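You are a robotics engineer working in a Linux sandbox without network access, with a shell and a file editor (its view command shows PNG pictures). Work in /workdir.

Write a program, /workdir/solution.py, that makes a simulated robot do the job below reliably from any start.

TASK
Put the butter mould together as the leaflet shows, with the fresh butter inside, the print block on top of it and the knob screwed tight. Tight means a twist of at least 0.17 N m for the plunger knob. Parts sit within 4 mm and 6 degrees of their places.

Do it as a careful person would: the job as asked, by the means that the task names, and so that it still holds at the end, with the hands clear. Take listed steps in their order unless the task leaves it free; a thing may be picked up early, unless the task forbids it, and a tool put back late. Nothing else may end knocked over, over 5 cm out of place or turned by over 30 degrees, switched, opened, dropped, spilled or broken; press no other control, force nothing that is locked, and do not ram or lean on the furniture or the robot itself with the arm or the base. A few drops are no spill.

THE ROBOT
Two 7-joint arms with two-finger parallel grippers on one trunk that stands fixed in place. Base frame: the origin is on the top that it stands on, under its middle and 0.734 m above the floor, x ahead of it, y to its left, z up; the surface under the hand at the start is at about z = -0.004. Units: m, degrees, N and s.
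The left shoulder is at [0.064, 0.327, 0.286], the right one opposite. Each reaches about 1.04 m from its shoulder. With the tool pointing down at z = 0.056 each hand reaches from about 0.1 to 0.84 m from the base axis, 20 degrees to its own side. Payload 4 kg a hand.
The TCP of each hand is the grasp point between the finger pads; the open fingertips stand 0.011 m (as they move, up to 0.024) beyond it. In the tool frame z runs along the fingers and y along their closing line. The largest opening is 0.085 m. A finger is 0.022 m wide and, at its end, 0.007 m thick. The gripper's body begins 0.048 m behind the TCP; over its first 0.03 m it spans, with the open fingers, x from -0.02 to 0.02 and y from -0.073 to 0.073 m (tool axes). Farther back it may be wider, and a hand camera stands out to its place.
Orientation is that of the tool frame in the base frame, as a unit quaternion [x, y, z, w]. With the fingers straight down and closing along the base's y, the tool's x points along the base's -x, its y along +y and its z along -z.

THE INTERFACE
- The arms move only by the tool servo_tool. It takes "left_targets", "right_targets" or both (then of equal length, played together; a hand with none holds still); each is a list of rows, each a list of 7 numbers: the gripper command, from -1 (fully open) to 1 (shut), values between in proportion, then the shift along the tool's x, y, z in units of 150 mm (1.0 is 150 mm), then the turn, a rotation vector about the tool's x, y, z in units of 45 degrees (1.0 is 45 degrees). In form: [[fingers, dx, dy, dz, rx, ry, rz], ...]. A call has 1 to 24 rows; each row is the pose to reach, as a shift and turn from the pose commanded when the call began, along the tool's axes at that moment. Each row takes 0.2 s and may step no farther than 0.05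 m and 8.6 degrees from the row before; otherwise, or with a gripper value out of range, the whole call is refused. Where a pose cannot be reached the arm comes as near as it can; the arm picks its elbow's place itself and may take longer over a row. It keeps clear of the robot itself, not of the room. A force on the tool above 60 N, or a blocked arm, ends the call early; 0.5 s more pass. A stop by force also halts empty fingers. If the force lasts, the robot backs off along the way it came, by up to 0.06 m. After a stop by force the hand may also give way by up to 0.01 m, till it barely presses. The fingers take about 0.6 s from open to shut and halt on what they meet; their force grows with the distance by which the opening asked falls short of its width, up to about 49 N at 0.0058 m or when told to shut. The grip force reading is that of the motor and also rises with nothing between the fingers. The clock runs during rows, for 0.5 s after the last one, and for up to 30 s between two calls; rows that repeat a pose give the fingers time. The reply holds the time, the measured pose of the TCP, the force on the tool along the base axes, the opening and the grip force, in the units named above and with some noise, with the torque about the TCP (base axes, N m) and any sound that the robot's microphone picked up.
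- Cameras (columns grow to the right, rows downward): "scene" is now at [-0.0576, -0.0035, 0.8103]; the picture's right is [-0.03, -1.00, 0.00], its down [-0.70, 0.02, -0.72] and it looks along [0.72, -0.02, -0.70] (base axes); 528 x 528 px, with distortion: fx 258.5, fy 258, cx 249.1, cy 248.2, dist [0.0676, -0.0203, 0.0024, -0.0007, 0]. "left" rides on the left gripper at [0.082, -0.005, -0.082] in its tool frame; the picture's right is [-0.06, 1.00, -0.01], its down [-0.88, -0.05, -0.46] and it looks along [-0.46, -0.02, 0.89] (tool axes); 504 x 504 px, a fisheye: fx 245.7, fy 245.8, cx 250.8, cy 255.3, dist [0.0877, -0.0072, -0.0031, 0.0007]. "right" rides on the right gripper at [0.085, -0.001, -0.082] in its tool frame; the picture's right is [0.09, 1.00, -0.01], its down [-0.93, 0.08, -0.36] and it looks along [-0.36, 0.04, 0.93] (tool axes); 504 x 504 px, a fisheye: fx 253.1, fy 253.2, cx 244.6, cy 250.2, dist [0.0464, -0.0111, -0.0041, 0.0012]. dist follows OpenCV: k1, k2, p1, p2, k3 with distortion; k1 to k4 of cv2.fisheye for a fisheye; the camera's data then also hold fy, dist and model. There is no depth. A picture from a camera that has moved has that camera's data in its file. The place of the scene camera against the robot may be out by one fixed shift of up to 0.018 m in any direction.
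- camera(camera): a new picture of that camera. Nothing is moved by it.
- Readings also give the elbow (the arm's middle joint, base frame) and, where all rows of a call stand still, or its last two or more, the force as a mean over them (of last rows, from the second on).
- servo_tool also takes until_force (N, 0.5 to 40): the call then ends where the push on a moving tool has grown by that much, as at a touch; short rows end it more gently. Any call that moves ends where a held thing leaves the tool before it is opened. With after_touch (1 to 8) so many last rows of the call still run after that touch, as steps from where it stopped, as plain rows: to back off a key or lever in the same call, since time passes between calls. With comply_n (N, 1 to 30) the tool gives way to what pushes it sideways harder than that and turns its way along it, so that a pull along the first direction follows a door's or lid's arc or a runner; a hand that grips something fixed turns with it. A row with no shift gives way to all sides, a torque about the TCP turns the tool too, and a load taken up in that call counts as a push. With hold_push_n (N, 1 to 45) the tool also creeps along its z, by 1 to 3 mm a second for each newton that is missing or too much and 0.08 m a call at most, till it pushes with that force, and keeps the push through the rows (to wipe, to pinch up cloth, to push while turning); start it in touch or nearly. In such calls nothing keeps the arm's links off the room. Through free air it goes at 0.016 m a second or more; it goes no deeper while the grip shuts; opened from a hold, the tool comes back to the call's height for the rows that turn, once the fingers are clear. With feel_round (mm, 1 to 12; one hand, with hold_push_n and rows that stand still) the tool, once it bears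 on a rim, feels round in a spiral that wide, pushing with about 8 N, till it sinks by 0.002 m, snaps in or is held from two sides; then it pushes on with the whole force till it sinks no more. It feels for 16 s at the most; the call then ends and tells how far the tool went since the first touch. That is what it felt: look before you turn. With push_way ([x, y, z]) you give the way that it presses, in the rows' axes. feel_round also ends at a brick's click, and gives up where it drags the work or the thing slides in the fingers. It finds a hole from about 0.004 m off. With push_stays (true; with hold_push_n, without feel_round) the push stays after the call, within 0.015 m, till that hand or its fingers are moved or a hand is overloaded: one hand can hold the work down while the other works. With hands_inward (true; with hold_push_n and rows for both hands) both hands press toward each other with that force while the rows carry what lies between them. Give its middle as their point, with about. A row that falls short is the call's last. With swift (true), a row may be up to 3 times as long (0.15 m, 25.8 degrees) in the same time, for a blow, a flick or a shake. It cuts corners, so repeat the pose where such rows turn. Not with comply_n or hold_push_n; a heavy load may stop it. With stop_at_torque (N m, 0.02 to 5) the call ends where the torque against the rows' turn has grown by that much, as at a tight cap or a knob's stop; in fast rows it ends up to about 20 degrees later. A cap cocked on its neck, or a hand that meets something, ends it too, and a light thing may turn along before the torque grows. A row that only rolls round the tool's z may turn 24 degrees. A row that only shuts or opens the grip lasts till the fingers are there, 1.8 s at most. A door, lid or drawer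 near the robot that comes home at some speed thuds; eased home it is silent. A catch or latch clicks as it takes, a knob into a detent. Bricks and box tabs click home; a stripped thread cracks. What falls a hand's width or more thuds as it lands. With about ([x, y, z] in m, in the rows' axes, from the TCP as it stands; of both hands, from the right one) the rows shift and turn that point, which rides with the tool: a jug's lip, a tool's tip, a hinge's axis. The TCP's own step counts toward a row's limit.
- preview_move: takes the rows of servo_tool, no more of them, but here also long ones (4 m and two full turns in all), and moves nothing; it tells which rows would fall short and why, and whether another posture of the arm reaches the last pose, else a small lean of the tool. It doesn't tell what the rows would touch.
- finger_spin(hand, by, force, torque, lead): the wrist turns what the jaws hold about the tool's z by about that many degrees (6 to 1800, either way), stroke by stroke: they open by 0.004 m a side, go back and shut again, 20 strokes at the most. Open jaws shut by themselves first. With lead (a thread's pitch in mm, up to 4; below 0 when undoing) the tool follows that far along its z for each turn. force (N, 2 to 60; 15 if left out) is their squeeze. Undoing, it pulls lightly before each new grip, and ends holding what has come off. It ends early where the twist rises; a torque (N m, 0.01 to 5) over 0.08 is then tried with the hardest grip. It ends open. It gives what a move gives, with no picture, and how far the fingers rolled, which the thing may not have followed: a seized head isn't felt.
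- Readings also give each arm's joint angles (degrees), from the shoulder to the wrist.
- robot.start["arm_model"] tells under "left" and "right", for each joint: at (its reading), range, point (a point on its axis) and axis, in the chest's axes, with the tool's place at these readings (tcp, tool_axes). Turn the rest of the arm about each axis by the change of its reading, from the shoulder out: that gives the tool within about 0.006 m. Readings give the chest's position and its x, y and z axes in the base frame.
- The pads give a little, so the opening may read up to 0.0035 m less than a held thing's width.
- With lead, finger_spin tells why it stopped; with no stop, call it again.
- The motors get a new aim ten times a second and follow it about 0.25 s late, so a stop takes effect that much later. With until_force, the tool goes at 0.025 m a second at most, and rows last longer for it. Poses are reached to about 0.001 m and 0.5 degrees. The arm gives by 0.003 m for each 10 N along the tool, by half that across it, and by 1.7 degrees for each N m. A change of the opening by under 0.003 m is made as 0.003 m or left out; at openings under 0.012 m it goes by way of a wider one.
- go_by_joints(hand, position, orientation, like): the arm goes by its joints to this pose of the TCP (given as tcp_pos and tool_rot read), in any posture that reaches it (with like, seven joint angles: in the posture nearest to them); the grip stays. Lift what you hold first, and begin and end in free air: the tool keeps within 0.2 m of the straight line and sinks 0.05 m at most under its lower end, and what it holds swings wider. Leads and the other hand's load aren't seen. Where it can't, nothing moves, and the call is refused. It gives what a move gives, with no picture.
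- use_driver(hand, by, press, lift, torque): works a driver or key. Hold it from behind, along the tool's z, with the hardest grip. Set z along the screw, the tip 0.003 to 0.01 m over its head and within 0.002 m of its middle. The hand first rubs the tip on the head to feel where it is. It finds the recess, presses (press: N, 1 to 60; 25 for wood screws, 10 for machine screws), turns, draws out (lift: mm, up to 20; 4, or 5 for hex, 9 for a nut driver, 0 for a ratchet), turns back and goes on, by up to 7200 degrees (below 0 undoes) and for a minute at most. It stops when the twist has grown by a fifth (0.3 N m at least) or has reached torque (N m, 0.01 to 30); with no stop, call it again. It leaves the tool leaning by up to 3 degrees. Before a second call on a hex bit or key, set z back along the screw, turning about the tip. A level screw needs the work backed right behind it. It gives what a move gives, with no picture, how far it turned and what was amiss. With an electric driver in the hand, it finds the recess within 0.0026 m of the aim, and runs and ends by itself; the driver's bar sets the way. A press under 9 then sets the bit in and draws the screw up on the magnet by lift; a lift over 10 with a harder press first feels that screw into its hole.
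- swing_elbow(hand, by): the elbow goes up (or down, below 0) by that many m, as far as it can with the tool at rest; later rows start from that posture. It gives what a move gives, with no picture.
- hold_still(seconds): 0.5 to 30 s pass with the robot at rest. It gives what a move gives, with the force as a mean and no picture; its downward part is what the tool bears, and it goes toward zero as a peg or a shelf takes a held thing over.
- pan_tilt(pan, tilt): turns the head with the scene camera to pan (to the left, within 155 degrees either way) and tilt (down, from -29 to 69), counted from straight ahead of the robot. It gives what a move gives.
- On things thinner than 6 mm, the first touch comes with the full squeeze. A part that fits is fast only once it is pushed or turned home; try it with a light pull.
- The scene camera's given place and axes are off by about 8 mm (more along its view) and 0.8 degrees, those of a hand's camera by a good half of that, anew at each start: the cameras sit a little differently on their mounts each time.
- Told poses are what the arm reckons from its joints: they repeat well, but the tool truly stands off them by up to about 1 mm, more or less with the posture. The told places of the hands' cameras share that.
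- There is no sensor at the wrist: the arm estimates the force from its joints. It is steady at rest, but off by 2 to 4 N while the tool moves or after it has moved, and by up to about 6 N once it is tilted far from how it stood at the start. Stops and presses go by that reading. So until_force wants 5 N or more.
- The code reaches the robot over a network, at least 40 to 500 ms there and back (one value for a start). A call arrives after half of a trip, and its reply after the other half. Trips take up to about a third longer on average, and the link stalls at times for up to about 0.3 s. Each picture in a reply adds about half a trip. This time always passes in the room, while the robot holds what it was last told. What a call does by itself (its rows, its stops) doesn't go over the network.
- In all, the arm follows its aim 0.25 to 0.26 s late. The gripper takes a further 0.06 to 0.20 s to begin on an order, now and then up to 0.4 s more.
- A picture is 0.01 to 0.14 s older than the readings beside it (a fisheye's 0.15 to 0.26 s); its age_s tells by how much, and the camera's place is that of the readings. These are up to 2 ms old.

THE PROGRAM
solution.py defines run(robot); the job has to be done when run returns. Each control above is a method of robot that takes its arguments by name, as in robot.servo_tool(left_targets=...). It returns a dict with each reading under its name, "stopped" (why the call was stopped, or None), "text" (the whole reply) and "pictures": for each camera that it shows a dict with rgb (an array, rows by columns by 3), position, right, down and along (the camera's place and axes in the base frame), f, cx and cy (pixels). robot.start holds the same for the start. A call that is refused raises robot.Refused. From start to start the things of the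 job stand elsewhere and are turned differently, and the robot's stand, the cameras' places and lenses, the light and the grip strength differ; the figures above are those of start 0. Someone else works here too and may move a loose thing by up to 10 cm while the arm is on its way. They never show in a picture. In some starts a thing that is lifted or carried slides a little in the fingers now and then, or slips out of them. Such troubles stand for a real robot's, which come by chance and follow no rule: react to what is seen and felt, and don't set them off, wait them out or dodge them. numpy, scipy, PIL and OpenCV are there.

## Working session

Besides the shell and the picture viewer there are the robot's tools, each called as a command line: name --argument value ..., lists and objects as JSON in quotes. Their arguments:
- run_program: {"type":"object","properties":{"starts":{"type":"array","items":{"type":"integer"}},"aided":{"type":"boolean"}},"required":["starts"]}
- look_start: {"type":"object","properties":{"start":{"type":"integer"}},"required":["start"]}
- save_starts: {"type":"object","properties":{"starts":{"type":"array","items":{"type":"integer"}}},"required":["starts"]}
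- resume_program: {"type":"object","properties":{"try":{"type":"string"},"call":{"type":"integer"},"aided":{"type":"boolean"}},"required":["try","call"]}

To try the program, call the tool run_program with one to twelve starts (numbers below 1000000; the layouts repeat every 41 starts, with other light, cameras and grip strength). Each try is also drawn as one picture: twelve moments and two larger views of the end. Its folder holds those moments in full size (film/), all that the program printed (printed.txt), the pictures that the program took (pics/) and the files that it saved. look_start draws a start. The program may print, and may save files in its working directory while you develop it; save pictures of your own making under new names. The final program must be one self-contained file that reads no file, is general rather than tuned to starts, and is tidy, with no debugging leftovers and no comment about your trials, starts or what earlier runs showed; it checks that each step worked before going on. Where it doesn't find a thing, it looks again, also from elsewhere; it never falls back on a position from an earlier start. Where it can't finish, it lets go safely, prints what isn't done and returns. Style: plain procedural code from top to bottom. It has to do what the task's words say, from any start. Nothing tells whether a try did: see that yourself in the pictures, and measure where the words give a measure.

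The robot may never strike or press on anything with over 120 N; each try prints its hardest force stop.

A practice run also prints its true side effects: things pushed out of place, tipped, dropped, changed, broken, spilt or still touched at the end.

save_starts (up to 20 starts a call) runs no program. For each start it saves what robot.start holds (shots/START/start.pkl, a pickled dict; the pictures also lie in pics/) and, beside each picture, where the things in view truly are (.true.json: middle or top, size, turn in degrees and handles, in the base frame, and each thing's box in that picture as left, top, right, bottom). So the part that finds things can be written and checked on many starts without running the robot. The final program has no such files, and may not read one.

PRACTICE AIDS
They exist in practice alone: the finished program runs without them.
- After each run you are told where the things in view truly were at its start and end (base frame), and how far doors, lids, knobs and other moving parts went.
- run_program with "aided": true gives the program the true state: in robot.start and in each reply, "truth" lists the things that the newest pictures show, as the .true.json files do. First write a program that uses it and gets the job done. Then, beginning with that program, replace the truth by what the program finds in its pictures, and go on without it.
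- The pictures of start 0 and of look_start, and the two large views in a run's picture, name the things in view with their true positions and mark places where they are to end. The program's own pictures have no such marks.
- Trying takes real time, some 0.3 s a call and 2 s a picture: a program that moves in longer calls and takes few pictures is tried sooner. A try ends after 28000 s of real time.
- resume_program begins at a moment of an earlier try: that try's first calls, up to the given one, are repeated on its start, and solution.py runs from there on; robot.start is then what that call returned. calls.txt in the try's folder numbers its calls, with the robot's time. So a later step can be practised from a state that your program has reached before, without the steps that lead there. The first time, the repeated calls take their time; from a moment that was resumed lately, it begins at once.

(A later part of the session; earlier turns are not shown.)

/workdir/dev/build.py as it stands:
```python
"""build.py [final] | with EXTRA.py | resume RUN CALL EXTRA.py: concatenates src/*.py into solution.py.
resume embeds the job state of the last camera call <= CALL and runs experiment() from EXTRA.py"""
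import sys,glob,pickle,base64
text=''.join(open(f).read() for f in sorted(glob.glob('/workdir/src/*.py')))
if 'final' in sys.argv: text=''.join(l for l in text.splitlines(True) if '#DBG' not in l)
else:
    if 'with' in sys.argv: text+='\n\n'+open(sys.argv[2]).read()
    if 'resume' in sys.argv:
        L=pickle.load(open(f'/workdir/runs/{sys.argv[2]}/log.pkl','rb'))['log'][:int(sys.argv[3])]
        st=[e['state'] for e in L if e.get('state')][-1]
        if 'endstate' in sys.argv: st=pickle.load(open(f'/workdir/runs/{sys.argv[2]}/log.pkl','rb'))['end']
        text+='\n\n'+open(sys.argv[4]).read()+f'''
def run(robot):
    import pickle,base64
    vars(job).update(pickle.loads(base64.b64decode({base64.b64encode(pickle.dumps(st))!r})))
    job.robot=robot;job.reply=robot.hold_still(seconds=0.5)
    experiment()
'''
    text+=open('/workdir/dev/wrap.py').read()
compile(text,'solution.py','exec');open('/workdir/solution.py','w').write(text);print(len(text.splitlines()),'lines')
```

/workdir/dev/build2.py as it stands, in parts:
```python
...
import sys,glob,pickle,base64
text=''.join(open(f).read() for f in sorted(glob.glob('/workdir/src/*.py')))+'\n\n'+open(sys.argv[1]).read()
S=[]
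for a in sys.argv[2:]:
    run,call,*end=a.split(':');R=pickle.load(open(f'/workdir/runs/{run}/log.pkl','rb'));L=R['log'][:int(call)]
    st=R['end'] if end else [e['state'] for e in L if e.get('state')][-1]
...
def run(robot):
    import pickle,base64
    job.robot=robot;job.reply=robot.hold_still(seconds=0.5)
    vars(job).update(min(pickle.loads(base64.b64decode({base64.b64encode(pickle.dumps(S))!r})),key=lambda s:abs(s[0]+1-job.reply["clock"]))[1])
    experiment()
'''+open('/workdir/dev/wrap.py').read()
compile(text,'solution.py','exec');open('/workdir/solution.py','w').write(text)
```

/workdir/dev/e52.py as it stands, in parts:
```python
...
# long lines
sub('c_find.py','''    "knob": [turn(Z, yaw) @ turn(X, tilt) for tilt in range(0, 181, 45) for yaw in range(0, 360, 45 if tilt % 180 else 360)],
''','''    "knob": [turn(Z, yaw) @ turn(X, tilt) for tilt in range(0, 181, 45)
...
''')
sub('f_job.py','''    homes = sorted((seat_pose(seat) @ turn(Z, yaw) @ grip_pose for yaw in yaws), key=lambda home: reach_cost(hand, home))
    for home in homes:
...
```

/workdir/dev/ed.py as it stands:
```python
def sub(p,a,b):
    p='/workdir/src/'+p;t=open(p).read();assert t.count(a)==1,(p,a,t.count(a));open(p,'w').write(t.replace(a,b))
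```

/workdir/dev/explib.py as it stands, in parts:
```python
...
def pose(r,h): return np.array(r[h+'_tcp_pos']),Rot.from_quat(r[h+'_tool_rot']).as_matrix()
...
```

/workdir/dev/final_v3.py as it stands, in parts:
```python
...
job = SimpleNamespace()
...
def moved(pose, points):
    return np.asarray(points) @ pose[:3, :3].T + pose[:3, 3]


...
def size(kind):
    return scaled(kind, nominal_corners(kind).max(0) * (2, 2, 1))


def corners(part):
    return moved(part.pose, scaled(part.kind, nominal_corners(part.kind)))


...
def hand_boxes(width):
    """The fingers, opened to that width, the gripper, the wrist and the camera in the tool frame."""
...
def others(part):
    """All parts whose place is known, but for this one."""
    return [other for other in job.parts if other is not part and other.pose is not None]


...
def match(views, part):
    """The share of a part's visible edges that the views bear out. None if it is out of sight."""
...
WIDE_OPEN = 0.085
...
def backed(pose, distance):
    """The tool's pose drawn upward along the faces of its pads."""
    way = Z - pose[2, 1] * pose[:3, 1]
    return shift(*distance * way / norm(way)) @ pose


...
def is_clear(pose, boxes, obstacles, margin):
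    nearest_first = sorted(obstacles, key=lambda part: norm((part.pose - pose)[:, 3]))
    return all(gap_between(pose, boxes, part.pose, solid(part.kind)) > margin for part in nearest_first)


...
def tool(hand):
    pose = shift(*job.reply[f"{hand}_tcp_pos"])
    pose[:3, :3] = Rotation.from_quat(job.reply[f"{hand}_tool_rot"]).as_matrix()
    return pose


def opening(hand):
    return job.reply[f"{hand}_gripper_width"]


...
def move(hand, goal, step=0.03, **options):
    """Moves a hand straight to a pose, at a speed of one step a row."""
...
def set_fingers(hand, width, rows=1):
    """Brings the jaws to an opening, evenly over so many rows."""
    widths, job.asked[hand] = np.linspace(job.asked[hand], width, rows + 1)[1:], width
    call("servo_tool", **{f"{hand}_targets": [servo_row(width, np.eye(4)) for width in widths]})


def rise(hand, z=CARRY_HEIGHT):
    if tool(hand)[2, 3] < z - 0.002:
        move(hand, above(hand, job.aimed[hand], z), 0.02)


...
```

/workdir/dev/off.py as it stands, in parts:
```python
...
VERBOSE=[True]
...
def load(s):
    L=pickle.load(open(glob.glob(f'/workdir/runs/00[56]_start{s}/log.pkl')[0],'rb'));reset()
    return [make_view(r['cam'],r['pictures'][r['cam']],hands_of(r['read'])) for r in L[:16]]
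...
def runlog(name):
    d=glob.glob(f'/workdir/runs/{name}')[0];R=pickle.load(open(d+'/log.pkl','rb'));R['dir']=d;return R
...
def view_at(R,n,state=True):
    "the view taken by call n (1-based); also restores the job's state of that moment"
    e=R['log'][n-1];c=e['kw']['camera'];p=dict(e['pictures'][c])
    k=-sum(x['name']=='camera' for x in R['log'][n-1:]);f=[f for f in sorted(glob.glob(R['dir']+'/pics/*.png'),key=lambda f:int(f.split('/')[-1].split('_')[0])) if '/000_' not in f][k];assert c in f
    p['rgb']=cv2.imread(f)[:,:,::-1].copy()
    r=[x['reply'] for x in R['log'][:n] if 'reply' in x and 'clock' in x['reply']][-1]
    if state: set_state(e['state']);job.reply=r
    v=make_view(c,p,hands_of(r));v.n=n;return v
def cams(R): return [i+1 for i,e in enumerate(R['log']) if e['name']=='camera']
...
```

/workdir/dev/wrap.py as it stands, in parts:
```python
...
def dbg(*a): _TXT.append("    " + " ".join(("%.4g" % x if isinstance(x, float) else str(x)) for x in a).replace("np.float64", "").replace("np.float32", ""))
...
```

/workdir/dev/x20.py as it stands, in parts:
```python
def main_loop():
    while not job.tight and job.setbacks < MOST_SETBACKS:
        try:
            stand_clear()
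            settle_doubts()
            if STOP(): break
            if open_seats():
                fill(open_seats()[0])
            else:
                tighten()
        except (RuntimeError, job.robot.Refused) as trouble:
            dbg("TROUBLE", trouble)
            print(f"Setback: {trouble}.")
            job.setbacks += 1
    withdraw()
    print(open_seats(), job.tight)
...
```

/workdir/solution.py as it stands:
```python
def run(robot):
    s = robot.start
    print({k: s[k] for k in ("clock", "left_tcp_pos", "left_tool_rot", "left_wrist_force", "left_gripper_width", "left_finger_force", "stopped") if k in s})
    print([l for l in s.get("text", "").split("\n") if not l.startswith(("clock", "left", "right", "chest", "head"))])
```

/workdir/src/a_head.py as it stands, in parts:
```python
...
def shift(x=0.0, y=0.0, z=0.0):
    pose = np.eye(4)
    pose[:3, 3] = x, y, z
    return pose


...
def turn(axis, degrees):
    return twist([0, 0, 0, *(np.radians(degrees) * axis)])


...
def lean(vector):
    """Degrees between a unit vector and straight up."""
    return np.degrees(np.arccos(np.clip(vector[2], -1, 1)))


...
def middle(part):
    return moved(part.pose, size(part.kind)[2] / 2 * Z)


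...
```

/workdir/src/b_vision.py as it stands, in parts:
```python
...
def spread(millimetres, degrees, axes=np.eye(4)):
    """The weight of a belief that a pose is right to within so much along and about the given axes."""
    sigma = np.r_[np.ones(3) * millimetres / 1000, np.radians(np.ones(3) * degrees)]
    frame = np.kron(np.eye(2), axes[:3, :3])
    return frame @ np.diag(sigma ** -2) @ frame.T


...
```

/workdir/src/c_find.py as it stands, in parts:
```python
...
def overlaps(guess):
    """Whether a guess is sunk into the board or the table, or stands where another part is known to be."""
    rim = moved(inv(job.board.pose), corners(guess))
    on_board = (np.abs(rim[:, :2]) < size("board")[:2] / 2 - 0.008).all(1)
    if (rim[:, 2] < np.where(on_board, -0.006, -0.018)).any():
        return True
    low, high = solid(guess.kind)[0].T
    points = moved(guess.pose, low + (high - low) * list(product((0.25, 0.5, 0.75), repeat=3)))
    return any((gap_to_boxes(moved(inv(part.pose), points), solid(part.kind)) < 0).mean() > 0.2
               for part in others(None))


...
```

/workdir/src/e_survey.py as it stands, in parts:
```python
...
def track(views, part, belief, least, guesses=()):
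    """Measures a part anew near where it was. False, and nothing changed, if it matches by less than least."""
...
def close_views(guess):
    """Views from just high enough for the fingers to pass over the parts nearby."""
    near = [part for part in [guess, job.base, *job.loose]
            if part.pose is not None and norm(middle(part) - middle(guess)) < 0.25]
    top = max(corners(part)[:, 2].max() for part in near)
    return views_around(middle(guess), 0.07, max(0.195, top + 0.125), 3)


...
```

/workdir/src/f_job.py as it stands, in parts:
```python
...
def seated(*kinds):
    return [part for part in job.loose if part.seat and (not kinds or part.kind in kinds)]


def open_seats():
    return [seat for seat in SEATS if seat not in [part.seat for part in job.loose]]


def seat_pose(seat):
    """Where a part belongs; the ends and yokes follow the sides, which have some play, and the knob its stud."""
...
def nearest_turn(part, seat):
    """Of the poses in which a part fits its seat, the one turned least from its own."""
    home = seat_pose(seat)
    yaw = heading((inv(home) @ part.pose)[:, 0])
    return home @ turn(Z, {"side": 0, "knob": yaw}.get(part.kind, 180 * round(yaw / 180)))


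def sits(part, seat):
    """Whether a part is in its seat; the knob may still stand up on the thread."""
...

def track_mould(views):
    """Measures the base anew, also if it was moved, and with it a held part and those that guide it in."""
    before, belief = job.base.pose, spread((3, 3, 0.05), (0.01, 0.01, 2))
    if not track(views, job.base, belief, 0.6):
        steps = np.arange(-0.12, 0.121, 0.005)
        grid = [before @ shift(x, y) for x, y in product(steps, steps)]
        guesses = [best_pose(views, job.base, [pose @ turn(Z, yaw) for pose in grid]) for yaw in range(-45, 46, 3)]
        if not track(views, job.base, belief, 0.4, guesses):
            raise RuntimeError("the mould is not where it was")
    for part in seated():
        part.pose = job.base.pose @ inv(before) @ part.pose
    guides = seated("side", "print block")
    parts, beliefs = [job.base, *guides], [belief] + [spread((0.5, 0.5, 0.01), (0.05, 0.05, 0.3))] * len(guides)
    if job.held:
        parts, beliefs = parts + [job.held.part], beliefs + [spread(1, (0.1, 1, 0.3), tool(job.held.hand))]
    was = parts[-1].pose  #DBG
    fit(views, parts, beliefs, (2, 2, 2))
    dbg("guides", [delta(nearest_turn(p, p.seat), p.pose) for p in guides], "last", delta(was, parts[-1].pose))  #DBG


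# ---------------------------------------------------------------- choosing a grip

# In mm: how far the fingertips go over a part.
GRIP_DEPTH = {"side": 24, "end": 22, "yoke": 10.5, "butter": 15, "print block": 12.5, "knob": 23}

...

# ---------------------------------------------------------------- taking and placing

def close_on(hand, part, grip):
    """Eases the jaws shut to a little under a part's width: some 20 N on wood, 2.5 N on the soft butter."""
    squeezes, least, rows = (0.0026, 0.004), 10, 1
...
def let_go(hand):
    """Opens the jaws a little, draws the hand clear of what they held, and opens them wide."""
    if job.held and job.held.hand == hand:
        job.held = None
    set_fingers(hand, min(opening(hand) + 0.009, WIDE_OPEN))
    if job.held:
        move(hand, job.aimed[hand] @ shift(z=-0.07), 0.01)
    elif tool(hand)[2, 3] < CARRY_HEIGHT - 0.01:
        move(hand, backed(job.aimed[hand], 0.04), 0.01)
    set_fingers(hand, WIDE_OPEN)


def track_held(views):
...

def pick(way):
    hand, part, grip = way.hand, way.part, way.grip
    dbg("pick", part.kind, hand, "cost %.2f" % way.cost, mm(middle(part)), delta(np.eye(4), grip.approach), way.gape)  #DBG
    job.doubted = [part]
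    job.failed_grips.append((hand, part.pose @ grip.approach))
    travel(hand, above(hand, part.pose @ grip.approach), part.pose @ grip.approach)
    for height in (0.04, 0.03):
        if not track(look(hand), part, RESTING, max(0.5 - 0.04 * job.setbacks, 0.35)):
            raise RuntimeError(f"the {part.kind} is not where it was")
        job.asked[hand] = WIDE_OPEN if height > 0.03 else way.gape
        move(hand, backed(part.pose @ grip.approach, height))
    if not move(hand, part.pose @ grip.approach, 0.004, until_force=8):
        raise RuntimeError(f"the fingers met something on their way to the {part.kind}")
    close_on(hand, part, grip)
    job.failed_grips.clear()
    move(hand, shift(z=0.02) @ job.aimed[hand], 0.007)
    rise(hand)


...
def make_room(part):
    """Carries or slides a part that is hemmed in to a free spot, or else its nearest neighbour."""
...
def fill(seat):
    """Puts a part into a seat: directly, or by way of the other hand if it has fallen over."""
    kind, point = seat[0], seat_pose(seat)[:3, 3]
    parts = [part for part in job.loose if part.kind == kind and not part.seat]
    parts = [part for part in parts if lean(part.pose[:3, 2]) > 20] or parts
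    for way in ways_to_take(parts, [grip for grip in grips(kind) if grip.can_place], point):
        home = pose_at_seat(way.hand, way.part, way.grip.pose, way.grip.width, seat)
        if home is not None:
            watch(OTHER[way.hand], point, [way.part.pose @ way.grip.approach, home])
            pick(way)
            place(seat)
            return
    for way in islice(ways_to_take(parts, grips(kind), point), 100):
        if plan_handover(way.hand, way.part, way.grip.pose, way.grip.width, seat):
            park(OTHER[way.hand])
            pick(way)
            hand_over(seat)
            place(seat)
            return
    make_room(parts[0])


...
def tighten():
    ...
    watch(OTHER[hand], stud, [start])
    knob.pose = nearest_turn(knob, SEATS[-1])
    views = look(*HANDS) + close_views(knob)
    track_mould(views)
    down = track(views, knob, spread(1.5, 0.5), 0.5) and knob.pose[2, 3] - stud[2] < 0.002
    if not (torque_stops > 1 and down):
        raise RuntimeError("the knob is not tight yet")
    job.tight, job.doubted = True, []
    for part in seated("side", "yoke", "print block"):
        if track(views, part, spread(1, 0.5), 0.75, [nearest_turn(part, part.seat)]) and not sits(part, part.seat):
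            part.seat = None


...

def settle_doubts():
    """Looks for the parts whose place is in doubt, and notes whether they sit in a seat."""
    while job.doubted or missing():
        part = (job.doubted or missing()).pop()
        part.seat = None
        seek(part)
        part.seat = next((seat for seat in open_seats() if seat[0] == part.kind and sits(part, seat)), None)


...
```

```bash
cd /workdir && sed -n '/^def is_clear/,/^def /p' dev/final_v3.py; sed -n '/^def above/,/^def /p' dev/final_v3.py; sed -n '/^def backed/,/^def /p' dev/final_v3.py; cd dev && python3 - <<'EOF'
from ed import sub
sub('c_find.py','''    """Whether a guess is sunk into the board or the table, or stands where another part is known to be."""
    rim = moved(inv(job.board.pose), corners(guess))
    on_board = (np.abs(rim[:, :2]) < size("board")[:2] / 2 - 0.008).all(1)
    if (rim[:, 2] < np.where(on_board, -0.006, -0.018)).any():
        return True
''','''    """Whether a guess is sunk into the board or the table, or stands where another part is known to be.

    The table ends just beyond the board, so a corner may hang lower there.
    """
    rim, half = moved(inv(job.board.pose), corners(guess)), size("board")[:2] / 2
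    on_board, on_table = (np.abs(rim[:, :2]) < half - 0.008).all(1), rim[:, 1] > -half[1] - 0.015
    if (rim[:, 2] < np.select([on_board, on_table], [-0.006, -0.018], -0.06)).any() or rim[:, 2].mean() < -0.013:
        return True
''')
sub('f_job.py','''

# ---------------------------------------------------------------- taking and placing
''','''

def can_spread(pose, parts):
    """Whether the fingers keep well clear of these parts at every opening."""
    return all(is_clear(pose, hand_boxes(width), parts, 0.008) for width in np.linspace(0, WIDE_OPEN, 5))


# ---------------------------------------------------------------- taking and placing
''')
sub('f_job.py','''        move(hand, backed(job.aimed[hand], 0.04), 0.01)
''','''        move(hand, backed(job.aimed[hand], 0.04), 0.01)
        if not can_spread(tool(hand), others(None)):
            rise(hand)
''')
sub('f_job.py','''        job.asked[hand] = WIDE_OPEN if height > 0.03 else way.gape
        move(hand, backed(part.pose @ grip.approach, height))
''','''        if height < 0.04 or not can_spread(backed(part.pose @ grip.approach, height), others(part)):
            set_fingers(hand, way.gape)
        move(hand, backed(part.pose @ grip.approach, height))
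''')
EOF
cat > t63.py <<'EOF'
"matches of seated parts in every run of >=3 close views that looks at the mould"
from off import *
VERBOSE[0]=False
from collections import defaultdict
M=defaultdict(list)
for d in sorted(glob.glob('../runs/05[034]_*')+glob.glob('../runs/049_*')):
    R=runlog(d.split('/')[-1]);L=R['log'];C=cams(R)
    i=0
    while i<len(C)-2:
        g=C[i:i+3];st=L[g[0]-1]['state'];i+=1
        if not st['surveyed'] or st['held'] or g[2]-g[0]>8 or len({L[n-1]['kw']['camera'] for n in g})>1: continue
        pos=np.array([L[n-1]['pictures'][L[n-1]['kw']['camera']]['position'] for n in g])
        if np.ptp(pos[:,2])>.01 or norm(pos.mean(0)[:2]-st['base'].pose[:2,3])>.16: continue
        V=[view_at(R,n) for n in g[::-1]];i+=2
        if not seated(): continue
        try: track_mould(V)
        except RuntimeError: continue
        for p in seated(): M[p.kind,'covered' if seated('print block') else 'open'].append((round(float(match(V,p) or -1),2),d[-9:],g[0]))
for k,v in sorted(M.items()): print(k,len(v),sorted(v)[:3],np.median([x[0] for x in v]))
EOF
timeout 560 python3 t63.py
```

```text
def is_clear(pose, boxes, obstacles, margin):
    nearest_first = sorted(obstacles, key=lambda part: norm((part.pose - pose)[:, 3]))
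    return all(gap_between(pose, boxes, part.pose, solid(part.kind)) > margin for part in nearest_first)


def clear_of_leaflet(pose, margin):
def above(hand, pose, z=CARRY_HEIGHT):
    """The pose at the carrying height, drawn toward the shoulder if the arm would be stretched too far."""
    raised = at_height(pose, z)
    wrist = moved(raised, -WRIST * Z) - SHOULDER[hand]
    farthest = np.sqrt(0.715 ** 2 - wrist[2] ** 2)
    return shift(*wrist[:2] * min(0, farthest / norm(wrist[:2]) - 1)) @ raised


def backed(pose, distance):
def backed(pose, distance):
    """The tool's pose drawn upward along the faces of its pads."""
    way = Z - pose[2, 1] * pose[:3, 1]
    return shift(*distance * way / norm(way)) @ pose


def gap_between(pose, boxes, other_pose, other_boxes):
('butter', 'covered') 36 [(-1.0, '9_start68', 428), (-1.0, '9_start75', 419), (-1.0, '_start101', 414)] -1.0
('butter', 'open') 5 [(0.25, '_start102', 307), (0.34, '_start134', 417), (0.54, '_start120', 356)] 0.54
('end', 'covered') 72 [(0.1, '_start108', 421), (0.18, '_start121', 492), (0.21, '_start101', 414)] 0.53
('end', 'open') 21 [(0.04, '_start113', 192), (0.39, '_start113', 228), (0.54, '_start134', 417)] 0.79
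('knob', 'covered') 36 [(0.08, '_start108', 421), (0.14, '_start101', 414), (0.26, '_start111', 477)] 0.55
('print block', 'covered') 36 [(0.48, '_start117', 423), (0.53, '_start108', 421), (0.55, '_start101', 414)] 0.87
('side', 'covered') 72 [(0.69, '_start107', 413), (0.73, '_start108', 421), (0.73, '_start114', 415)] 0.83
('side', 'open') 30 [(0.64, '_start120', 356), (0.69, '_start134', 285), (0.7, '_start120', 344)] 0.84
('yoke', 'covered') 72 [(0.22, '_start115', 413), (0.26, '_start113', 664), (0.3, '_start123', 423)] 0.66
('yoke', 'open') 13 [(0.55, '_start102', 307), (0.55, '_start134', 297), (0.58, '_start102', 307)] 0.71
```

```bash
cd /workdir/dev && python3 - <<'EOF'
s=open('t63.py').read()
s=s.replace("""        for p in seated(): M[p.kind,'covered' if seated('print block') else 'open'].append((round(float(match(V,p) or -1),2),d[-9:],g[0]))""",
"""        for p in seated('side','end','yoke','print block'):
            SC.clear();track(V,p,spread(1,0.5),0,[nearest_turn(p,p.seat)]);sc=float(SC[0][2].split('*')[1][:4])
            M[p.kind,'covered' if seated('print block') else 'open'].append((sc,int(sits(p,p.seat)),d[-9:],g[0]))""")
s=s.replace("M=defaultdict(list)","M=defaultdict(list);SC=[]\ndef dbg(*a): SC.append(a)")
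s=s.replace("np.median([x[0] for x in v]))","np.median([x[0] for x in v]),[x for x in v if not x[1]])")
open('t63.py','w').write(s)
EOF
timeout 570 python3 t63.py
```

```text
Traceback (most recent call last):
  File "/workdir/dev/t63.py", line 20, in <module>
    SC.clear();track(V,p,spread(1,0.5),0,[nearest_turn(p,p.seat)]);sc=float(SC[0][2].split('*')[1][:4])
                                                                            ~~^^^
IndexError: list index out of range
```

```bash
cd /workdir/dev && sed -i 's/^def dbg(\*a): SC.append(a)/import off; off.dbg=lambda *a: SC.append(a)/' t63.py && timeout 570 python3 t63.py
```

```text
('end', 'covered') 72 [(0.71, 1, '_start118', 612), (0.72, 1, '_start126', 418), (0.74, 1, '_start110', 494)] 0.88 []
('end', 'open') 21 [(0.06, 1, '_start113', 192), (0.49, 1, '_start113', 228), (0.72, 1, '_start109', 282)] 0.83 []
('print block', 'covered') 36 [(0.72, 1, '_start125', 423), (0.75, 1, '_start119', 546), (0.79, 1, '_start120', 501)] 0.89 []
('side', 'covered') 72 [(0.74, 1, '_start107', 413), (0.74, 1, '_start108', 421), (0.74, 1, '_start113', 664)] 0.85 []
('side', 'open') 30 [(0.68, 1, '_start134', 297), (0.69, 1, '_start134', 285), (0.7, 1, '_start134', 285)] 0.84 []
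('yoke', 'covered') 72 [(0.65, 1, '_start108', 421), (0.7, 1, '_start117', 423), (0.71, 1, '_start113', 664)] 0.86 []
('yoke', 'open') 13 [(0.7, 1, '_start102', 307), (0.71, 1, '_start102', 307), (0.71, 1, '_start120', 356)] 0.82 []
```

```bash
cd /workdir && grep -n -E "TROUBLE|seek|examined|sits|pick " runs/050_start113/log.txt | cut -c1-170 | head -24; python3 dev/pm.py 050_start113 sheet 192 195 198
```

```text
62:    pick side left cost 0.66 [389.4, 203.8, 38.7] d[-0.0, 0.0, 63.9] r[0.0, 180.0, 0.0] 0.03428
100:    sits ('side', 0, -33, 18, 0) [0.2, -0.1, -0.3] d[-0.2, -0.5, -0.3] r[-0.4, 0.2, 0.2]
103:    pick side right cost 0.66 [342.3, -298.8, 38.7] d[0.0, -0.0, 63.9] r[-180.0, 0.0, 0.0] 0.03428
141:    sits ('side', 0, 33, 18, 180) [-0.1, 0.4, 0.0] d[-0.4, -0.1, 0.0] r[0.1, 0.0, -0.1]
144:    pick end right cost 0.31 [446.1, -242.7, 33.1] d[-0.0, 0.0, 54.5] r[0.0, 180.0, 0.0] 0.03241
183:    sits ('end', -55, 0, 30, 90) [0.1, 0.2, -0.1] d[-0.3, -0.2, -0.1] r[0.1, 0.6, -0.1]
186:    pick end left cost 0.31 [481.0, 129.2, 33.1] d[-0.0, 0.0, 54.5] r[0.0, 180.0, 0.0] 0.03241
201:    TROUBLE the end slipped out of the fingers
213:    seek end [428.7, 29.1, 160.9] 0.80[0.442 0.075 0.012] 0.80[0.442 0.074 0.012] 0.79[0.442 0.075 0.013]
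223:    examined end 0.729 [442.2, 75.1, 12.0] 90.75
224:    sits ('end', 55, 0, 30, 90) [34.6, 74.6, -49.0] d[-26.4, -52.5, -23.5] r[90.7, -0.9, -0.5]
225:    pick end left cost 0.32 [442.2, 75.1, 12.0] d[0.0, 17.1, 25.2] r[69.3, 69.3, -69.3] 0.08193
241:    TROUBLE the end slipped out of the fingers
252:    seek end [479.2, 23.7, 190.4] 0.86[0.483 0.025 0.029] 0.85[0.483 0.025 0.028] 0.85[0.483 0.025 0.029]
260:    examined end 0.9282 [483.1, 25.0, 28.6] 41.45
261:    sits ('end', 55, 0, 30, 90) [75.5, 24.4, -32.4] d[89.3, 32.1, -26.1] r[32.3, -32.4, -85.2]
262:    pick end left cost 2.44 [483.1, 25.0, 28.6] d[0.0, 19.9, 29.8] r[86.6, 86.6, -56.2] 0.08193
291:    seek end [549.7, 266.2, 13.6] 0.79[0.549 0.263 0.013] 0.69[0.549 0.263 0.013] 0.69[0.549 0.263 0.013]
299:    examined end 0.7016 [549.2, 262.8, 12.3] 90.5
300:    sits ('end', 55, 0, 30, 90) [141.6, 262.3, -48.8] d[-114.3, -250.2, -23.3] r[90.5, 0.7, 0.5]
301:    pick end left cost 0.82 [549.2, 262.8, 12.3] d[0.0, 17.1, 25.2] r[69.3, 69.3, -69.3] 0.08193
322:    TROUBLE the end slipped out of the fingers
333:    seek end [572.2, 68.2, 369.0] 0.72[0.584 0.046 0.013] 0.72[0.584 0.046 0.013] 0.72[0.584 0.046 0.013]
341:    examined end 0.6846 [583.8, 46.5, 12.6] 90.5
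```

View /workdir/view/m.png

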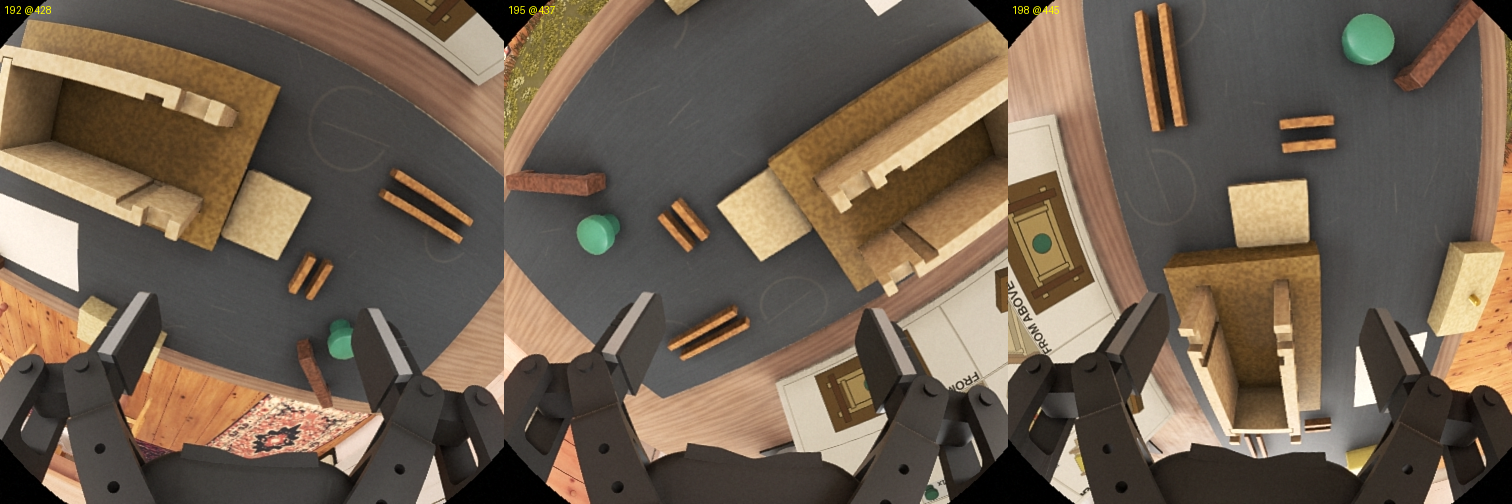

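```bash
cd /workdir/dev && python3 - <<'EOF'
from ed import sub
sub('f_job.py','''

# ---------------------------------------------------------------- choosing a grip
''','''

def check_mould(views):
    """Takes each seated part that the views don't show in its seat for lost."""
    track_mould(views)
    for part in seated("side", "end", "yoke", "print block"):
        if not (track(views, part, spread(1, 0.5), 0.5, [nearest_turn(part, part.seat)]) and sits(part, part.seat)):
            dbg("LOST", part.seat)  #DBG
            part.pose, part.last, part.seat = None, part.pose, None


# ---------------------------------------------------------------- choosing a grip
''')
sub('f_job.py','''    for part in seated("side", "yoke", "print block"):
        if track(views, part, spread(1, 0.5), 0.75, [nearest_turn(part, part.seat)]) and not sits(part, part.seat):
            part.seat = None
''','''    check_mould(views)
''')
sub('f_job.py','''    """Puts a part into a seat: directly, or by way of the other hand if it has fallen over."""
    kind, point = seat[0], seat_pose(seat)[:3, 3]
''','''    """Puts a part into a seat: directly, or by way of the other hand if it has fallen over.

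    Where another part lies in the way on the base, it is carried off instead.
    """
    kind, point = seat[0], seat_pose(seat)[:3, 3]
    for part in reversed(job.loose):
        on_base = (np.abs(moved(inv(job.base.pose), middle(part))) < size("base") / 2)[:2].all()
        if on_base and part.kind != kind and (kind == "side" or not part.seat):
            part.seat = None
            make_room(part)
            return
''')
sub('f_job.py','''            settle_doubts()
            if open_seats():
''','''            settle_doubts()
            if job.setbacks and seated():
                check_mould(close_views(job.base))
                settle_doubts()
            if open_seats():
''')
EOF
cd .. && python3 dev/build.py
```

```text
1933 lines
```

run_program --starts '[714779,84770]' --aided true

```text
start 714779: the program ran to its end; ended at 1168 s after 492 calls; force stops 0; side effects: none; picture: runs/062_start714779/film.png
truly, at the start (base frame, m): mould base middle [0.497, 0.009, 0.021], turned 94.0 degrees; long mould side middle [0.475, -0.262, 0.039], turned -86.0 degrees; short mould end middle [0.574, -0.186, 0.033], turned -86.0 degrees; yoke middle [0.689, -0.184, 0.021], turned -37.0 degrees; long mould side middle [0.414, 0.29, 0.039], turned 95.0 degrees; short mould end middle [0.548, 0.211, 0.033], turned -86.0 degrees; yoke middle [0.487, 0.313, 0.021], turned 175.0 degrees; block of fresh butter middle [0.704, 0.056, 0.026], turned 21.0 degrees; print block middle [0.702, -0.07, 0.026], turned 58.0 degrees; plunger knob middle [0.656, 0.199, 0.024], turned -178.0 degrees; black work board middle [0.556, 0.013, 0.006], turned 94.0 degrees; butter mould leaflet middle [0.239, 0.052, 0.127], turned 90.0 degrees
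truly, at the end (base frame, m): mould base middle [0.498, 0.008, 0.021], turned 94.0 degrees; long mould side middle [0.531, 0.009, 0.057], turned 94.0 degrees; short mould end middle [0.501, -0.048, 0.063], turned -87.0 degrees; yoke middle [0.502, -0.067, 0.083], turned -86.0 degrees; long mould side middle [0.465, 0.005, 0.057], turned -86.0 degrees; short mould end middle [0.494, 0.062, 0.063], turned -87.0 degrees; yoke middle [0.493, 0.082, 0.083], turned 94.0 degrees; print block middle [0.497, 0.006, 0.096], turned 94.0 degrees; plunger knob middle [0.497, 0.006, 0.122], turned 113.0 degrees
Setback: the print block slipped out of the fingers.
The mould is together and the knob is tight.
cpu 48 calls 492

start 84770: the program ran to its end; ended at 952 s after 481 calls; force stops 0; side effects: none; picture: runs/062_start84770/film.png
truly, at the start (base frame, m): mould base middle [0.452, 0.057, 0.024], turned 93.0 degrees; long mould side middle [0.427, -0.215, 0.042], turned 93.0 degrees; short mould end middle [0.528, -0.139, 0.036], turned -87.0 degrees; yoke middle [0.511, -0.236, 0.024], turned 27.0 degrees; long mould side middle [0.397, 0.324, 0.042], turned 93.0 degrees; short mould end middle [0.505, 0.26, 0.036], turned -87.0 degrees; yoke middle [0.47, 0.399, 0.024], turned 162.0 degrees; block of fresh butter middle [0.65, -0.141, 0.029], turned 8.0 degrees; print block middle [0.676, 0.073, 0.029], turned -28.0 degrees; plunger knob middle [0.63, 0.276, 0.027], turned -89.0 degrees; butter mould leaflet middle [0.199, 0.057, 0.13], turned 94.0 degrees; black work board middle [0.511, 0.06, 0.009], turned 93.0 degrees
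truly, at the end (base frame, m): mould base middle [0.452, 0.056, 0.024], turned 93.0 degrees; long mould side middle [0.485, 0.057, 0.06], turned 93.0 degrees; short mould end middle [0.455, 0.0, 0.066], turned -87.0 degrees; yoke middle [0.457, -0.019, 0.086], turned 93.0 degrees; long mould side middle [0.42, 0.054, 0.06], turned -87.0 degrees; short mould end middle [0.45, 0.111, 0.066], turned -87.0 degrees; yoke middle [0.449, 0.131, 0.086], turned 93.0 degrees; print block middle [0.453, 0.055, 0.099], turned -86.0 degrees; plunger knob middle [0.453, 0.055, 0.125], turned 76.0 degrees
Setback: the knob slipped out of the fingers.
The mould is together and the knob is tight.
cpu 54 calls 481
```

```bash
cd /workdir && cat > dev/build3.py <<'EOF'
"build3.py CLOCK:RUN:NSEATED:KIND ...: resume a try without log; state from RUN's log at the pick with NSEATED parts seated"
import sys,glob,pickle,base64
text=''.join(open(f).read() for f in sorted(glob.glob('/workdir/src/*.py')))
S=[]
for a in sys.argv[1:]:
    clock,run,n,upto=a.split(':');R=pickle.load(open(f'/workdir/runs/{run}/log.pkl','rb'))
    st=[e['state'] for e in R['log'] if e.get('state') and e['state']['surveyed'] and e['state']['doubted'] and sum(bool(p.seat) for p in e['state']['loose'])==int(n)][0]
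    S.append((float(clock),st,int(upto)))
text=text.replace('''
    while not job.tight and job.setbacks < MOST_SETBACKS:''',f'''
    import pickle,base64
    job.reply=robot.hold_still(seconds=0.5)
    _,st,upto=min(pickle.loads(base64.b64decode({base64.b64encode(pickle.dumps(S))!r})),key=lambda s:abs(s[0]-job.reply["clock"]))
    vars(job).update(st);job.aimed={{h:tool(h) for h in HANDS}};job.asked=dict.fromkeys(HANDS,WIDE_OPEN);job.setbacks=1;job.failed_grips=[]
    while len(seated())<upto and not job.tight and job.setbacks < MOST_SETBACKS:''')+open('/workdir/dev/wrap.py').read()
compile(text,'solution.py','exec');open('/workdir/solution.py','w').write(text)
EOF
grep -E "^(181|291|343) " runs/058_start714779/calls.txt; grep -E "^304 " runs/058_start84770/calls.txt
python3 dev/build3.py 418:062_start714779:3:4 670:062_start714779:3:5 788:062_start714779:3:5 515:062_start84770:7:10 && echo built
```

```text
181 416.9 s servo_tool
291 671.0 s servo_tool
343 785.8 s servo_tool
304 512.2 s servo_tool
built
```

resume_program --try "058_start714779" --call 181

```text
start 714779: the program ran to its end; ended at 577 s after 69 calls; force stops 0; side effects: none; picture: runs/063_start714779/film.png
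truly, at the start (base frame, m): mould base middle [0.497, 0.009, 0.021], turned 94.0 degrees; long mould side middle [0.475, -0.262, 0.039], turned -86.0 degrees; short mould end middle [0.574, -0.186, 0.033], turned -86.0 degrees; yoke middle [0.689, -0.184, 0.021], turned -37.0 degrees; long mould side middle [0.414, 0.29, 0.039], turned 95.0 degrees; short mould end middle [0.548, 0.211, 0.033], turned -86.0 degrees; yoke middle [0.487, 0.313, 0.021], turned 175.0 degrees; block of fresh butter middle [0.704, 0.056, 0.026], turned 21.0 degrees; print block middle [0.702, -0.07, 0.026], turned 58.0 degrees; plunger knob middle [0.656, 0.199, 0.024], turned -178.0 degrees; black work board middle [0.556, 0.013, 0.006], turned 94.0 degrees; butter mould leaflet middle [0.239, 0.052, 0.127], turned 90.0 degrees
truly, at the end (base frame, m): mould base middle [0.497, 0.009, 0.021], turned 94.0 degrees; long mould side middle [0.529, 0.011, 0.057], turned 94.0 degrees; short mould end middle [0.5, -0.046, 0.063], turned -86.0 degrees; yoke middle [0.689, -0.184, 0.021], turned -37.0 degrees; long mould side middle [0.464, 0.006, 0.057], turned -86.0 degrees; short mould end middle [0.493, 0.063, 0.063], turned -86.0 degrees; yoke middle [0.487, 0.313, 0.021], turned 175.0 degrees; block of fresh butter middle [0.704, 0.056, 0.026], turned 21.0 degrees; print block middle [0.702, -0.07, 0.026], turned 58.0 degrees; plunger knob middle [0.656, 0.199, 0.024], turned -178.0 degrees
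Not done: yoke not in its place, yoke not in its place, butter not in its place, print block not in its place, knob not in its place, knob not tight.
cpu 11 calls 69
```

resume_program --try "058_start84770" --call 304

```text
start 84770: the program ran to its end; ended at 947 s after 169 calls; force stops 0; side effects: none; picture: runs/064_start84770/film.png
truly, at the start (base frame, m): mould base middle [0.452, 0.057, 0.024], turned 93.0 degrees; long mould side middle [0.427, -0.215, 0.042], turned 93.0 degrees; short mould end middle [0.528, -0.139, 0.036], turned -87.0 degrees; yoke middle [0.511, -0.236, 0.024], turned 27.0 degrees; long mould side middle [0.397, 0.324, 0.042], turned 93.0 degrees; short mould end middle [0.505, 0.26, 0.036], turned -87.0 degrees; yoke middle [0.47, 0.399, 0.024], turned 162.0 degrees; block of fresh butter middle [0.65, -0.141, 0.029], turned 8.0 degrees; print block middle [0.676, 0.073, 0.029], turned -28.0 degrees; plunger knob middle [0.63, 0.276, 0.027], turned -89.0 degrees; butter mould leaflet middle [0.199, 0.057, 0.13], turned 94.0 degrees; black work board middle [0.511, 0.06, 0.009], turned 93.0 degrees
truly, at the end (base frame, m): mould base middle [0.452, 0.056, 0.024], turned 93.0 degrees; long mould side middle [0.485, 0.057, 0.06], turned 93.0 degrees; short mould end middle [0.455, 0.001, 0.066], turned -88.0 degrees; yoke middle [0.456, -0.018, 0.086], turned 93.0 degrees; long mould side middle [0.42, 0.055, 0.06], turned -87.0 degrees; short mould end middle [0.449, 0.112, 0.066], turned -88.0 degrees; yoke middle [0.448, 0.131, 0.086], turned 93.0 degrees; print block middle [0.453, 0.055, 0.099], turned -87.0 degrees; plunger knob middle [0.453, 0.055, 0.125], turned 84.0 degrees
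The mould is together and the knob is tight.
cpu 16 calls 169
```

resume_program --try "058_start714779" --call 291

```text
start 714779: the program ran to its end; ended at 1499 s after 251 calls; force stops 0; side effects: none; picture: runs/065_start714779/film.png
truly, at the start (base frame, m): mould base middle [0.497, 0.009, 0.021], turned 94.0 degrees; long mould side middle [0.475, -0.262, 0.039], turned -86.0 degrees; short mould end middle [0.574, -0.186, 0.033], turned -86.0 degrees; yoke middle [0.689, -0.184, 0.021], turned -37.0 degrees; long mould side middle [0.414, 0.29, 0.039], turned 95.0 degrees; short mould end middle [0.548, 0.211, 0.033], turned -86.0 degrees; yoke middle [0.487, 0.313, 0.021], turned 175.0 degrees; block of fresh butter middle [0.704, 0.056, 0.026], turned 21.0 degrees; print block middle [0.702, -0.07, 0.026], turned 58.0 degrees; plunger knob middle [0.656, 0.199, 0.024], turned -178.0 degrees; black work board middle [0.556, 0.013, 0.006], turned 94.0 degrees; butter mould leaflet middle [0.239, 0.052, 0.127], turned 90.0 degrees
truly, at the end (base frame, m): mould base middle [0.609, 0.356, 0.029], turned 93.0 degrees; long mould side middle [0.659, 0.347, 0.064], turned 94.0 degrees; short mould end middle [0.556, -0.317, 0.011], turned 25.0 degrees; yoke middle [0.689, -0.184, 0.021], turned -37.0 degrees; long mould side middle [0.581, 0.353, 0.068], turned -87.0 degrees; short mould end middle [0.568, 0.375, 0.011], turned -31.0 degrees; yoke middle [0.487, 0.313, 0.021], turned 175.0 degrees; block of fresh butter middle [0.704, 0.056, 0.026], turned 21.0 degrees; print block middle [0.702, -0.07, 0.026], turned 58.0 degrees; plunger knob middle [0.656, 0.199, 0.024], turned -178.0 degrees
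Setback: the mould is not where it was.
Setback: the mould is not where it was.
Setback: the mould is not where it was.
Setback: the mould is not where it was.
Setback: the mould is not where it was.
Setback: the mould is not where it was.
Setback: the mould is not where it was.
Setback: the mould is not where it was.
Not done: side not in its place, end not in its place, end not in its place, yoke not in its place, yoke not in its place, butter not in its place, print block not in its place, knob not in its place, knob not tight.
cpu 233 calls 251
```

```bash
cd /workdir && grep -n -E "TROUBLE|seek|examined|LOST|pick |grip |push" runs/065_start714779/log.txt | cut -c1-190 | head -30; awk '/pick side/{f=1} f{print; n++} n>24{exit}' runs/065_start714779/log.txt | cut -c1-170
```

```text
9:    seek end [547.5, 211.9, 33.8] 0.80[0.571 0.345 0.035] 0.80[0.571 0.345 0.035] 0.80[0.571 0.345 0.035]
17:    examined end 0.8464 [571.0, 345.1, 34.5] 0.3701
30:    LOST ('side', 0, -33, 18, 0)
34:    LOST ('end', -55, 0, 30, 90)
44:    seek end [500.5, -45.5, 63.6] 0.70[ 0.495 -0.007  0.041] 0.67[ 0.497 -0.006  0.041] 0.67[ 0.497 -0.006  0.041]
53:    examined end 0.736 [496.9, -6.0, 42.1] 87.75
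65:    seek side [528.4, 11.7, 57.9] 0.79[ 0.542 -0.008  0.063] 0.79[ 0.542 -0.008  0.063] 0.74[ 0.542 -0.008  0.064]
73:    examined side 0.8172 [542.7, -7.7, 63.0] 27.22
77:    pick end right cost 0.15 [496.9, -6.0, 42.1] d[0.0, 15.9, 26.9] r[69.3, 69.3, -69.3] 0.085
89:    grip end 61.8 61.5 16.2
107:    seek end [558.9, -317.2, 14.0] 0.77[ 0.556 -0.318  0.013] 0.67[ 0.556 -0.318  0.013] 0.67[ 0.556 -0.318  0.013]
115:    examined end 0.7381 [556.4, -317.5, 12.0] 91.07
131:    pick side left cost 2.36 [542.7, -7.7, 63.0] d[3.5, 0.0, 68.3] r[-0.0, -168.0, -0.0] 0.03496
143:    grip side 11 10.7 20.3
153:    TROUBLE the mould is not where it was
172:    seek side [655.8, 350.7, 75.1] 0.77[0.658 0.347 0.065] 0.73[0.658 0.347 0.065] 0.57[0.659 0.347 0.066]
180:    examined side 0.7358 [658.1, 347.3, 64.7] 34.26
191:    TROUBLE the mould is not where it was
201:    TROUBLE the mould is not where it was
211:    TROUBLE the mould is not where it was
221:    TROUBLE the mould is not where it was
231:    TROUBLE the mould is not where it was
241:    TROUBLE the mould is not where it was
251:    TROUBLE the mould is not where it was
    pick side left cost 2.36 [542.7, -7.7, 63.0] d[3.5, 0.0, 68.3] r[-0.0, -168.0, -0.0] 0.03496
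132 t1038.8 go_by l  p[558.8, -1.2, 190.0] F[-2.1, 0.2, -1.8] w85.3 g0.1 q[20, 60, -2, 39, -24, 99, 62]
134 camera ['left']
    track side *0.76 d[-0.3, -1.7, 0.9] r[0.1, -0.0, -0.1] | 0.76 
135 t1042.4 servo l  p[578.3, -0.5, 129.3] F[-1.7, 1.5, -0.4] w85.3 g0.1
137 camera ['left']
    track side *0.85 d[0.1, 0.8, -0.4] r[-0.0, 0.1, 0.1] | 0.85 
138 t1046.2 servo l  p[578.2, -0.6, 129.7] F[-1.7, 1.6, -0.2] w34.8 g0.0
139 t1047.2 servo l  p[572.1, -0.7, 120.7] F[-2.0, 2.0, 1.9] w34.8 g0.1
140 t1049.7 servo l {'until_force': 8} p[559.6, -1.2, 94.2] F[-1.5, 1.7, 0.2] w34.8 g0.1
141 t1051.2 servo l  p[559.3, -1.1, 93.7] F[-1.4, 1.8, 0.4] w14.7 g0.0
142 t1052.5 servo l  p[559.4, -0.9, 90.9] F[0.4, 0.6, 0.8] w10.7 g20.3
    grip side 11 10.7 20.3
143 t1054.2 servo l  p[559.1, -1.3, 111.5] F[-2.7, 0.4, -8.1] w11.5 g21.6
144 t1055.9 servo l  p[558.8, -1.7, 187.7] F[-2.3, 1.8, -7.8] w11.5 g27.6
145 t1059.1 go_by l  p[529.3, 15.4, 187.7] F[0.1, 0.9, -6.9] w10.7 g27.7 q[29, 35, 1, 81, -13, 58, 64]
147 camera ['right']
148 camera ['left']
    track side *0.67 d[-0.2, 0.8, -2.5] r[0.1, 1.0, 0.1] | 0.62 
    track side *0.67 d[-0.2, 0.8, -2.5] r[0.1, 1.0, 0.1] | 0.62 
    track base 0.09  | *0.15 d[-0.6, -2.9, 0.0] r[0.0, 0.0, -0.5]
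    track base 0.09  | 0.15  | *0.26 d[120.1, 42.8, 0.0] r[-0.0, 0.0, 11.0]
    TROUBLE the mould is not where it was
149 t1086.4 go_by r  p[419.8, -439.8, 379.7] F[-1.0, 0.4, -1.6] w84.8 g0.1 q[-17, 8, 0, 84, 0, 88, 0]
150 t1087.5 servo l  p[529.5, 15.6, 187.2] F[-0.8, 1.8, -7.7] w10.7 g27.8
```

```bash
cd /workdir/dev && cat > t64.py <<'EOF'
"vertical force after the first 2 cm of each lift"
import glob,re,numpy as np
out=[]
for f in sorted(glob.glob('../runs/0[3-6]*_*/log.txt')):
    L=open(f).read().split('\n');kind=None
    for i,l in enumerate(L[:-1]):
        if l.startswith('    pick'): kind=l.split()[1]
        if l.startswith('    handover'): kind=None
        if kind and l.startswith('    grip '):
            g=lambda s:[np.array(eval(x)) for x in re.findall(r'[pF](\[[^\]]*\])',s)[:2]]
            try: (p0,f0),(p1,f1)=g(L[i-1]),g(L[i+1])
            except Exception: continue
            if p1[2]-p0[2]>12: out.append((round(f1[2],1),round(f1[2]-f0[2],1),kind,f.split('/')[2]))
out.sort();print(len(out),np.percentile([o[0] for o in out],[1,5,50,95]));print(*[tuple(map(str,o)) for o in out[:8]],sep='\n')
EOF
python3 t64.py
```

```text
865 [-4.336 -3.3   -1.     0.9  ]
('-8.1', '-8.9', 'side', '065_start714779')
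('-5.7', '-5.6', 'butter', '047_start75')
('-5.6', '-7.0', 'print', '049_start75')
('-5.0', '-5.6', 'butter', '032_start46')
('-5.0', '-1.9', 'knob', '032_start44')
('-4.9', '-6.1', 'butter', '049_start104')
('-4.9', '-3.6', 'side', '032_start44')
('-4.6', '-3.2', 'butter', '038_start59')
```

```bash
cd /workdir/dev && grep -c "def on_base\|def lift_off" ../src/f_job.py; python3 - <<'EOF'
from ed import sub
sub('f_job.py','''

def track_mould(views):
''','''

def over_base(part):
    return (np.abs(moved(inv(job.base.pose), middle(part))) < size("base") / 2)[:2].all()


def track_mould(views):
''')
sub('f_job.py','''        on_base = (np.abs(moved(inv(job.base.pose), middle(part))) < size("base") / 2)[:2].all()
        if on_base and part.kind''','''        if over_base(part) and part.kind''')
sub('f_job.py','''    job.failed_grips.clear()
    move(hand, shift(z=0.02) @ job.aimed[hand], 0.007)
    rise(hand)
''','''    job.failed_grips.clear()
    lift(hand, part)
''')
sub('f_job.py','''

def pick(way):
''','''

def lift(hand, part):
    """Lifts a gripped part, unless the base comes up with it. A side that leans in its slot is righted first."""
    may_stick = over_base(part)
    if may_stick and part.kind == "side" and lean(part.pose[:3, 2]) < 45:
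        upright = part.pose @ turn(X, -np.degrees(np.arcsin(part.pose[2, 1])))
        move(hand, shift(z=0.002) @ upright @ inv(part.pose) @ job.aimed[hand], 0.004)
    start = job.aimed[hand]
    move(hand, shift(z=0.02) @ start, 0.007)
    if may_stick and job.reply[f"{hand}_wrist_force"][2] < -6:
        move(hand, start, 0.004)
        let_go(hand)
        raise RuntimeError(f"the {part.kind} is stuck in the mould")
    rise(hand)


def pick(way):
''')
EOF
cd .. && python3 dev/build3.py 418:062_start714779:3:4 670:062_start714779:3:5 788:062_start714779:3:5 && echo built
```

```text
0
built
```

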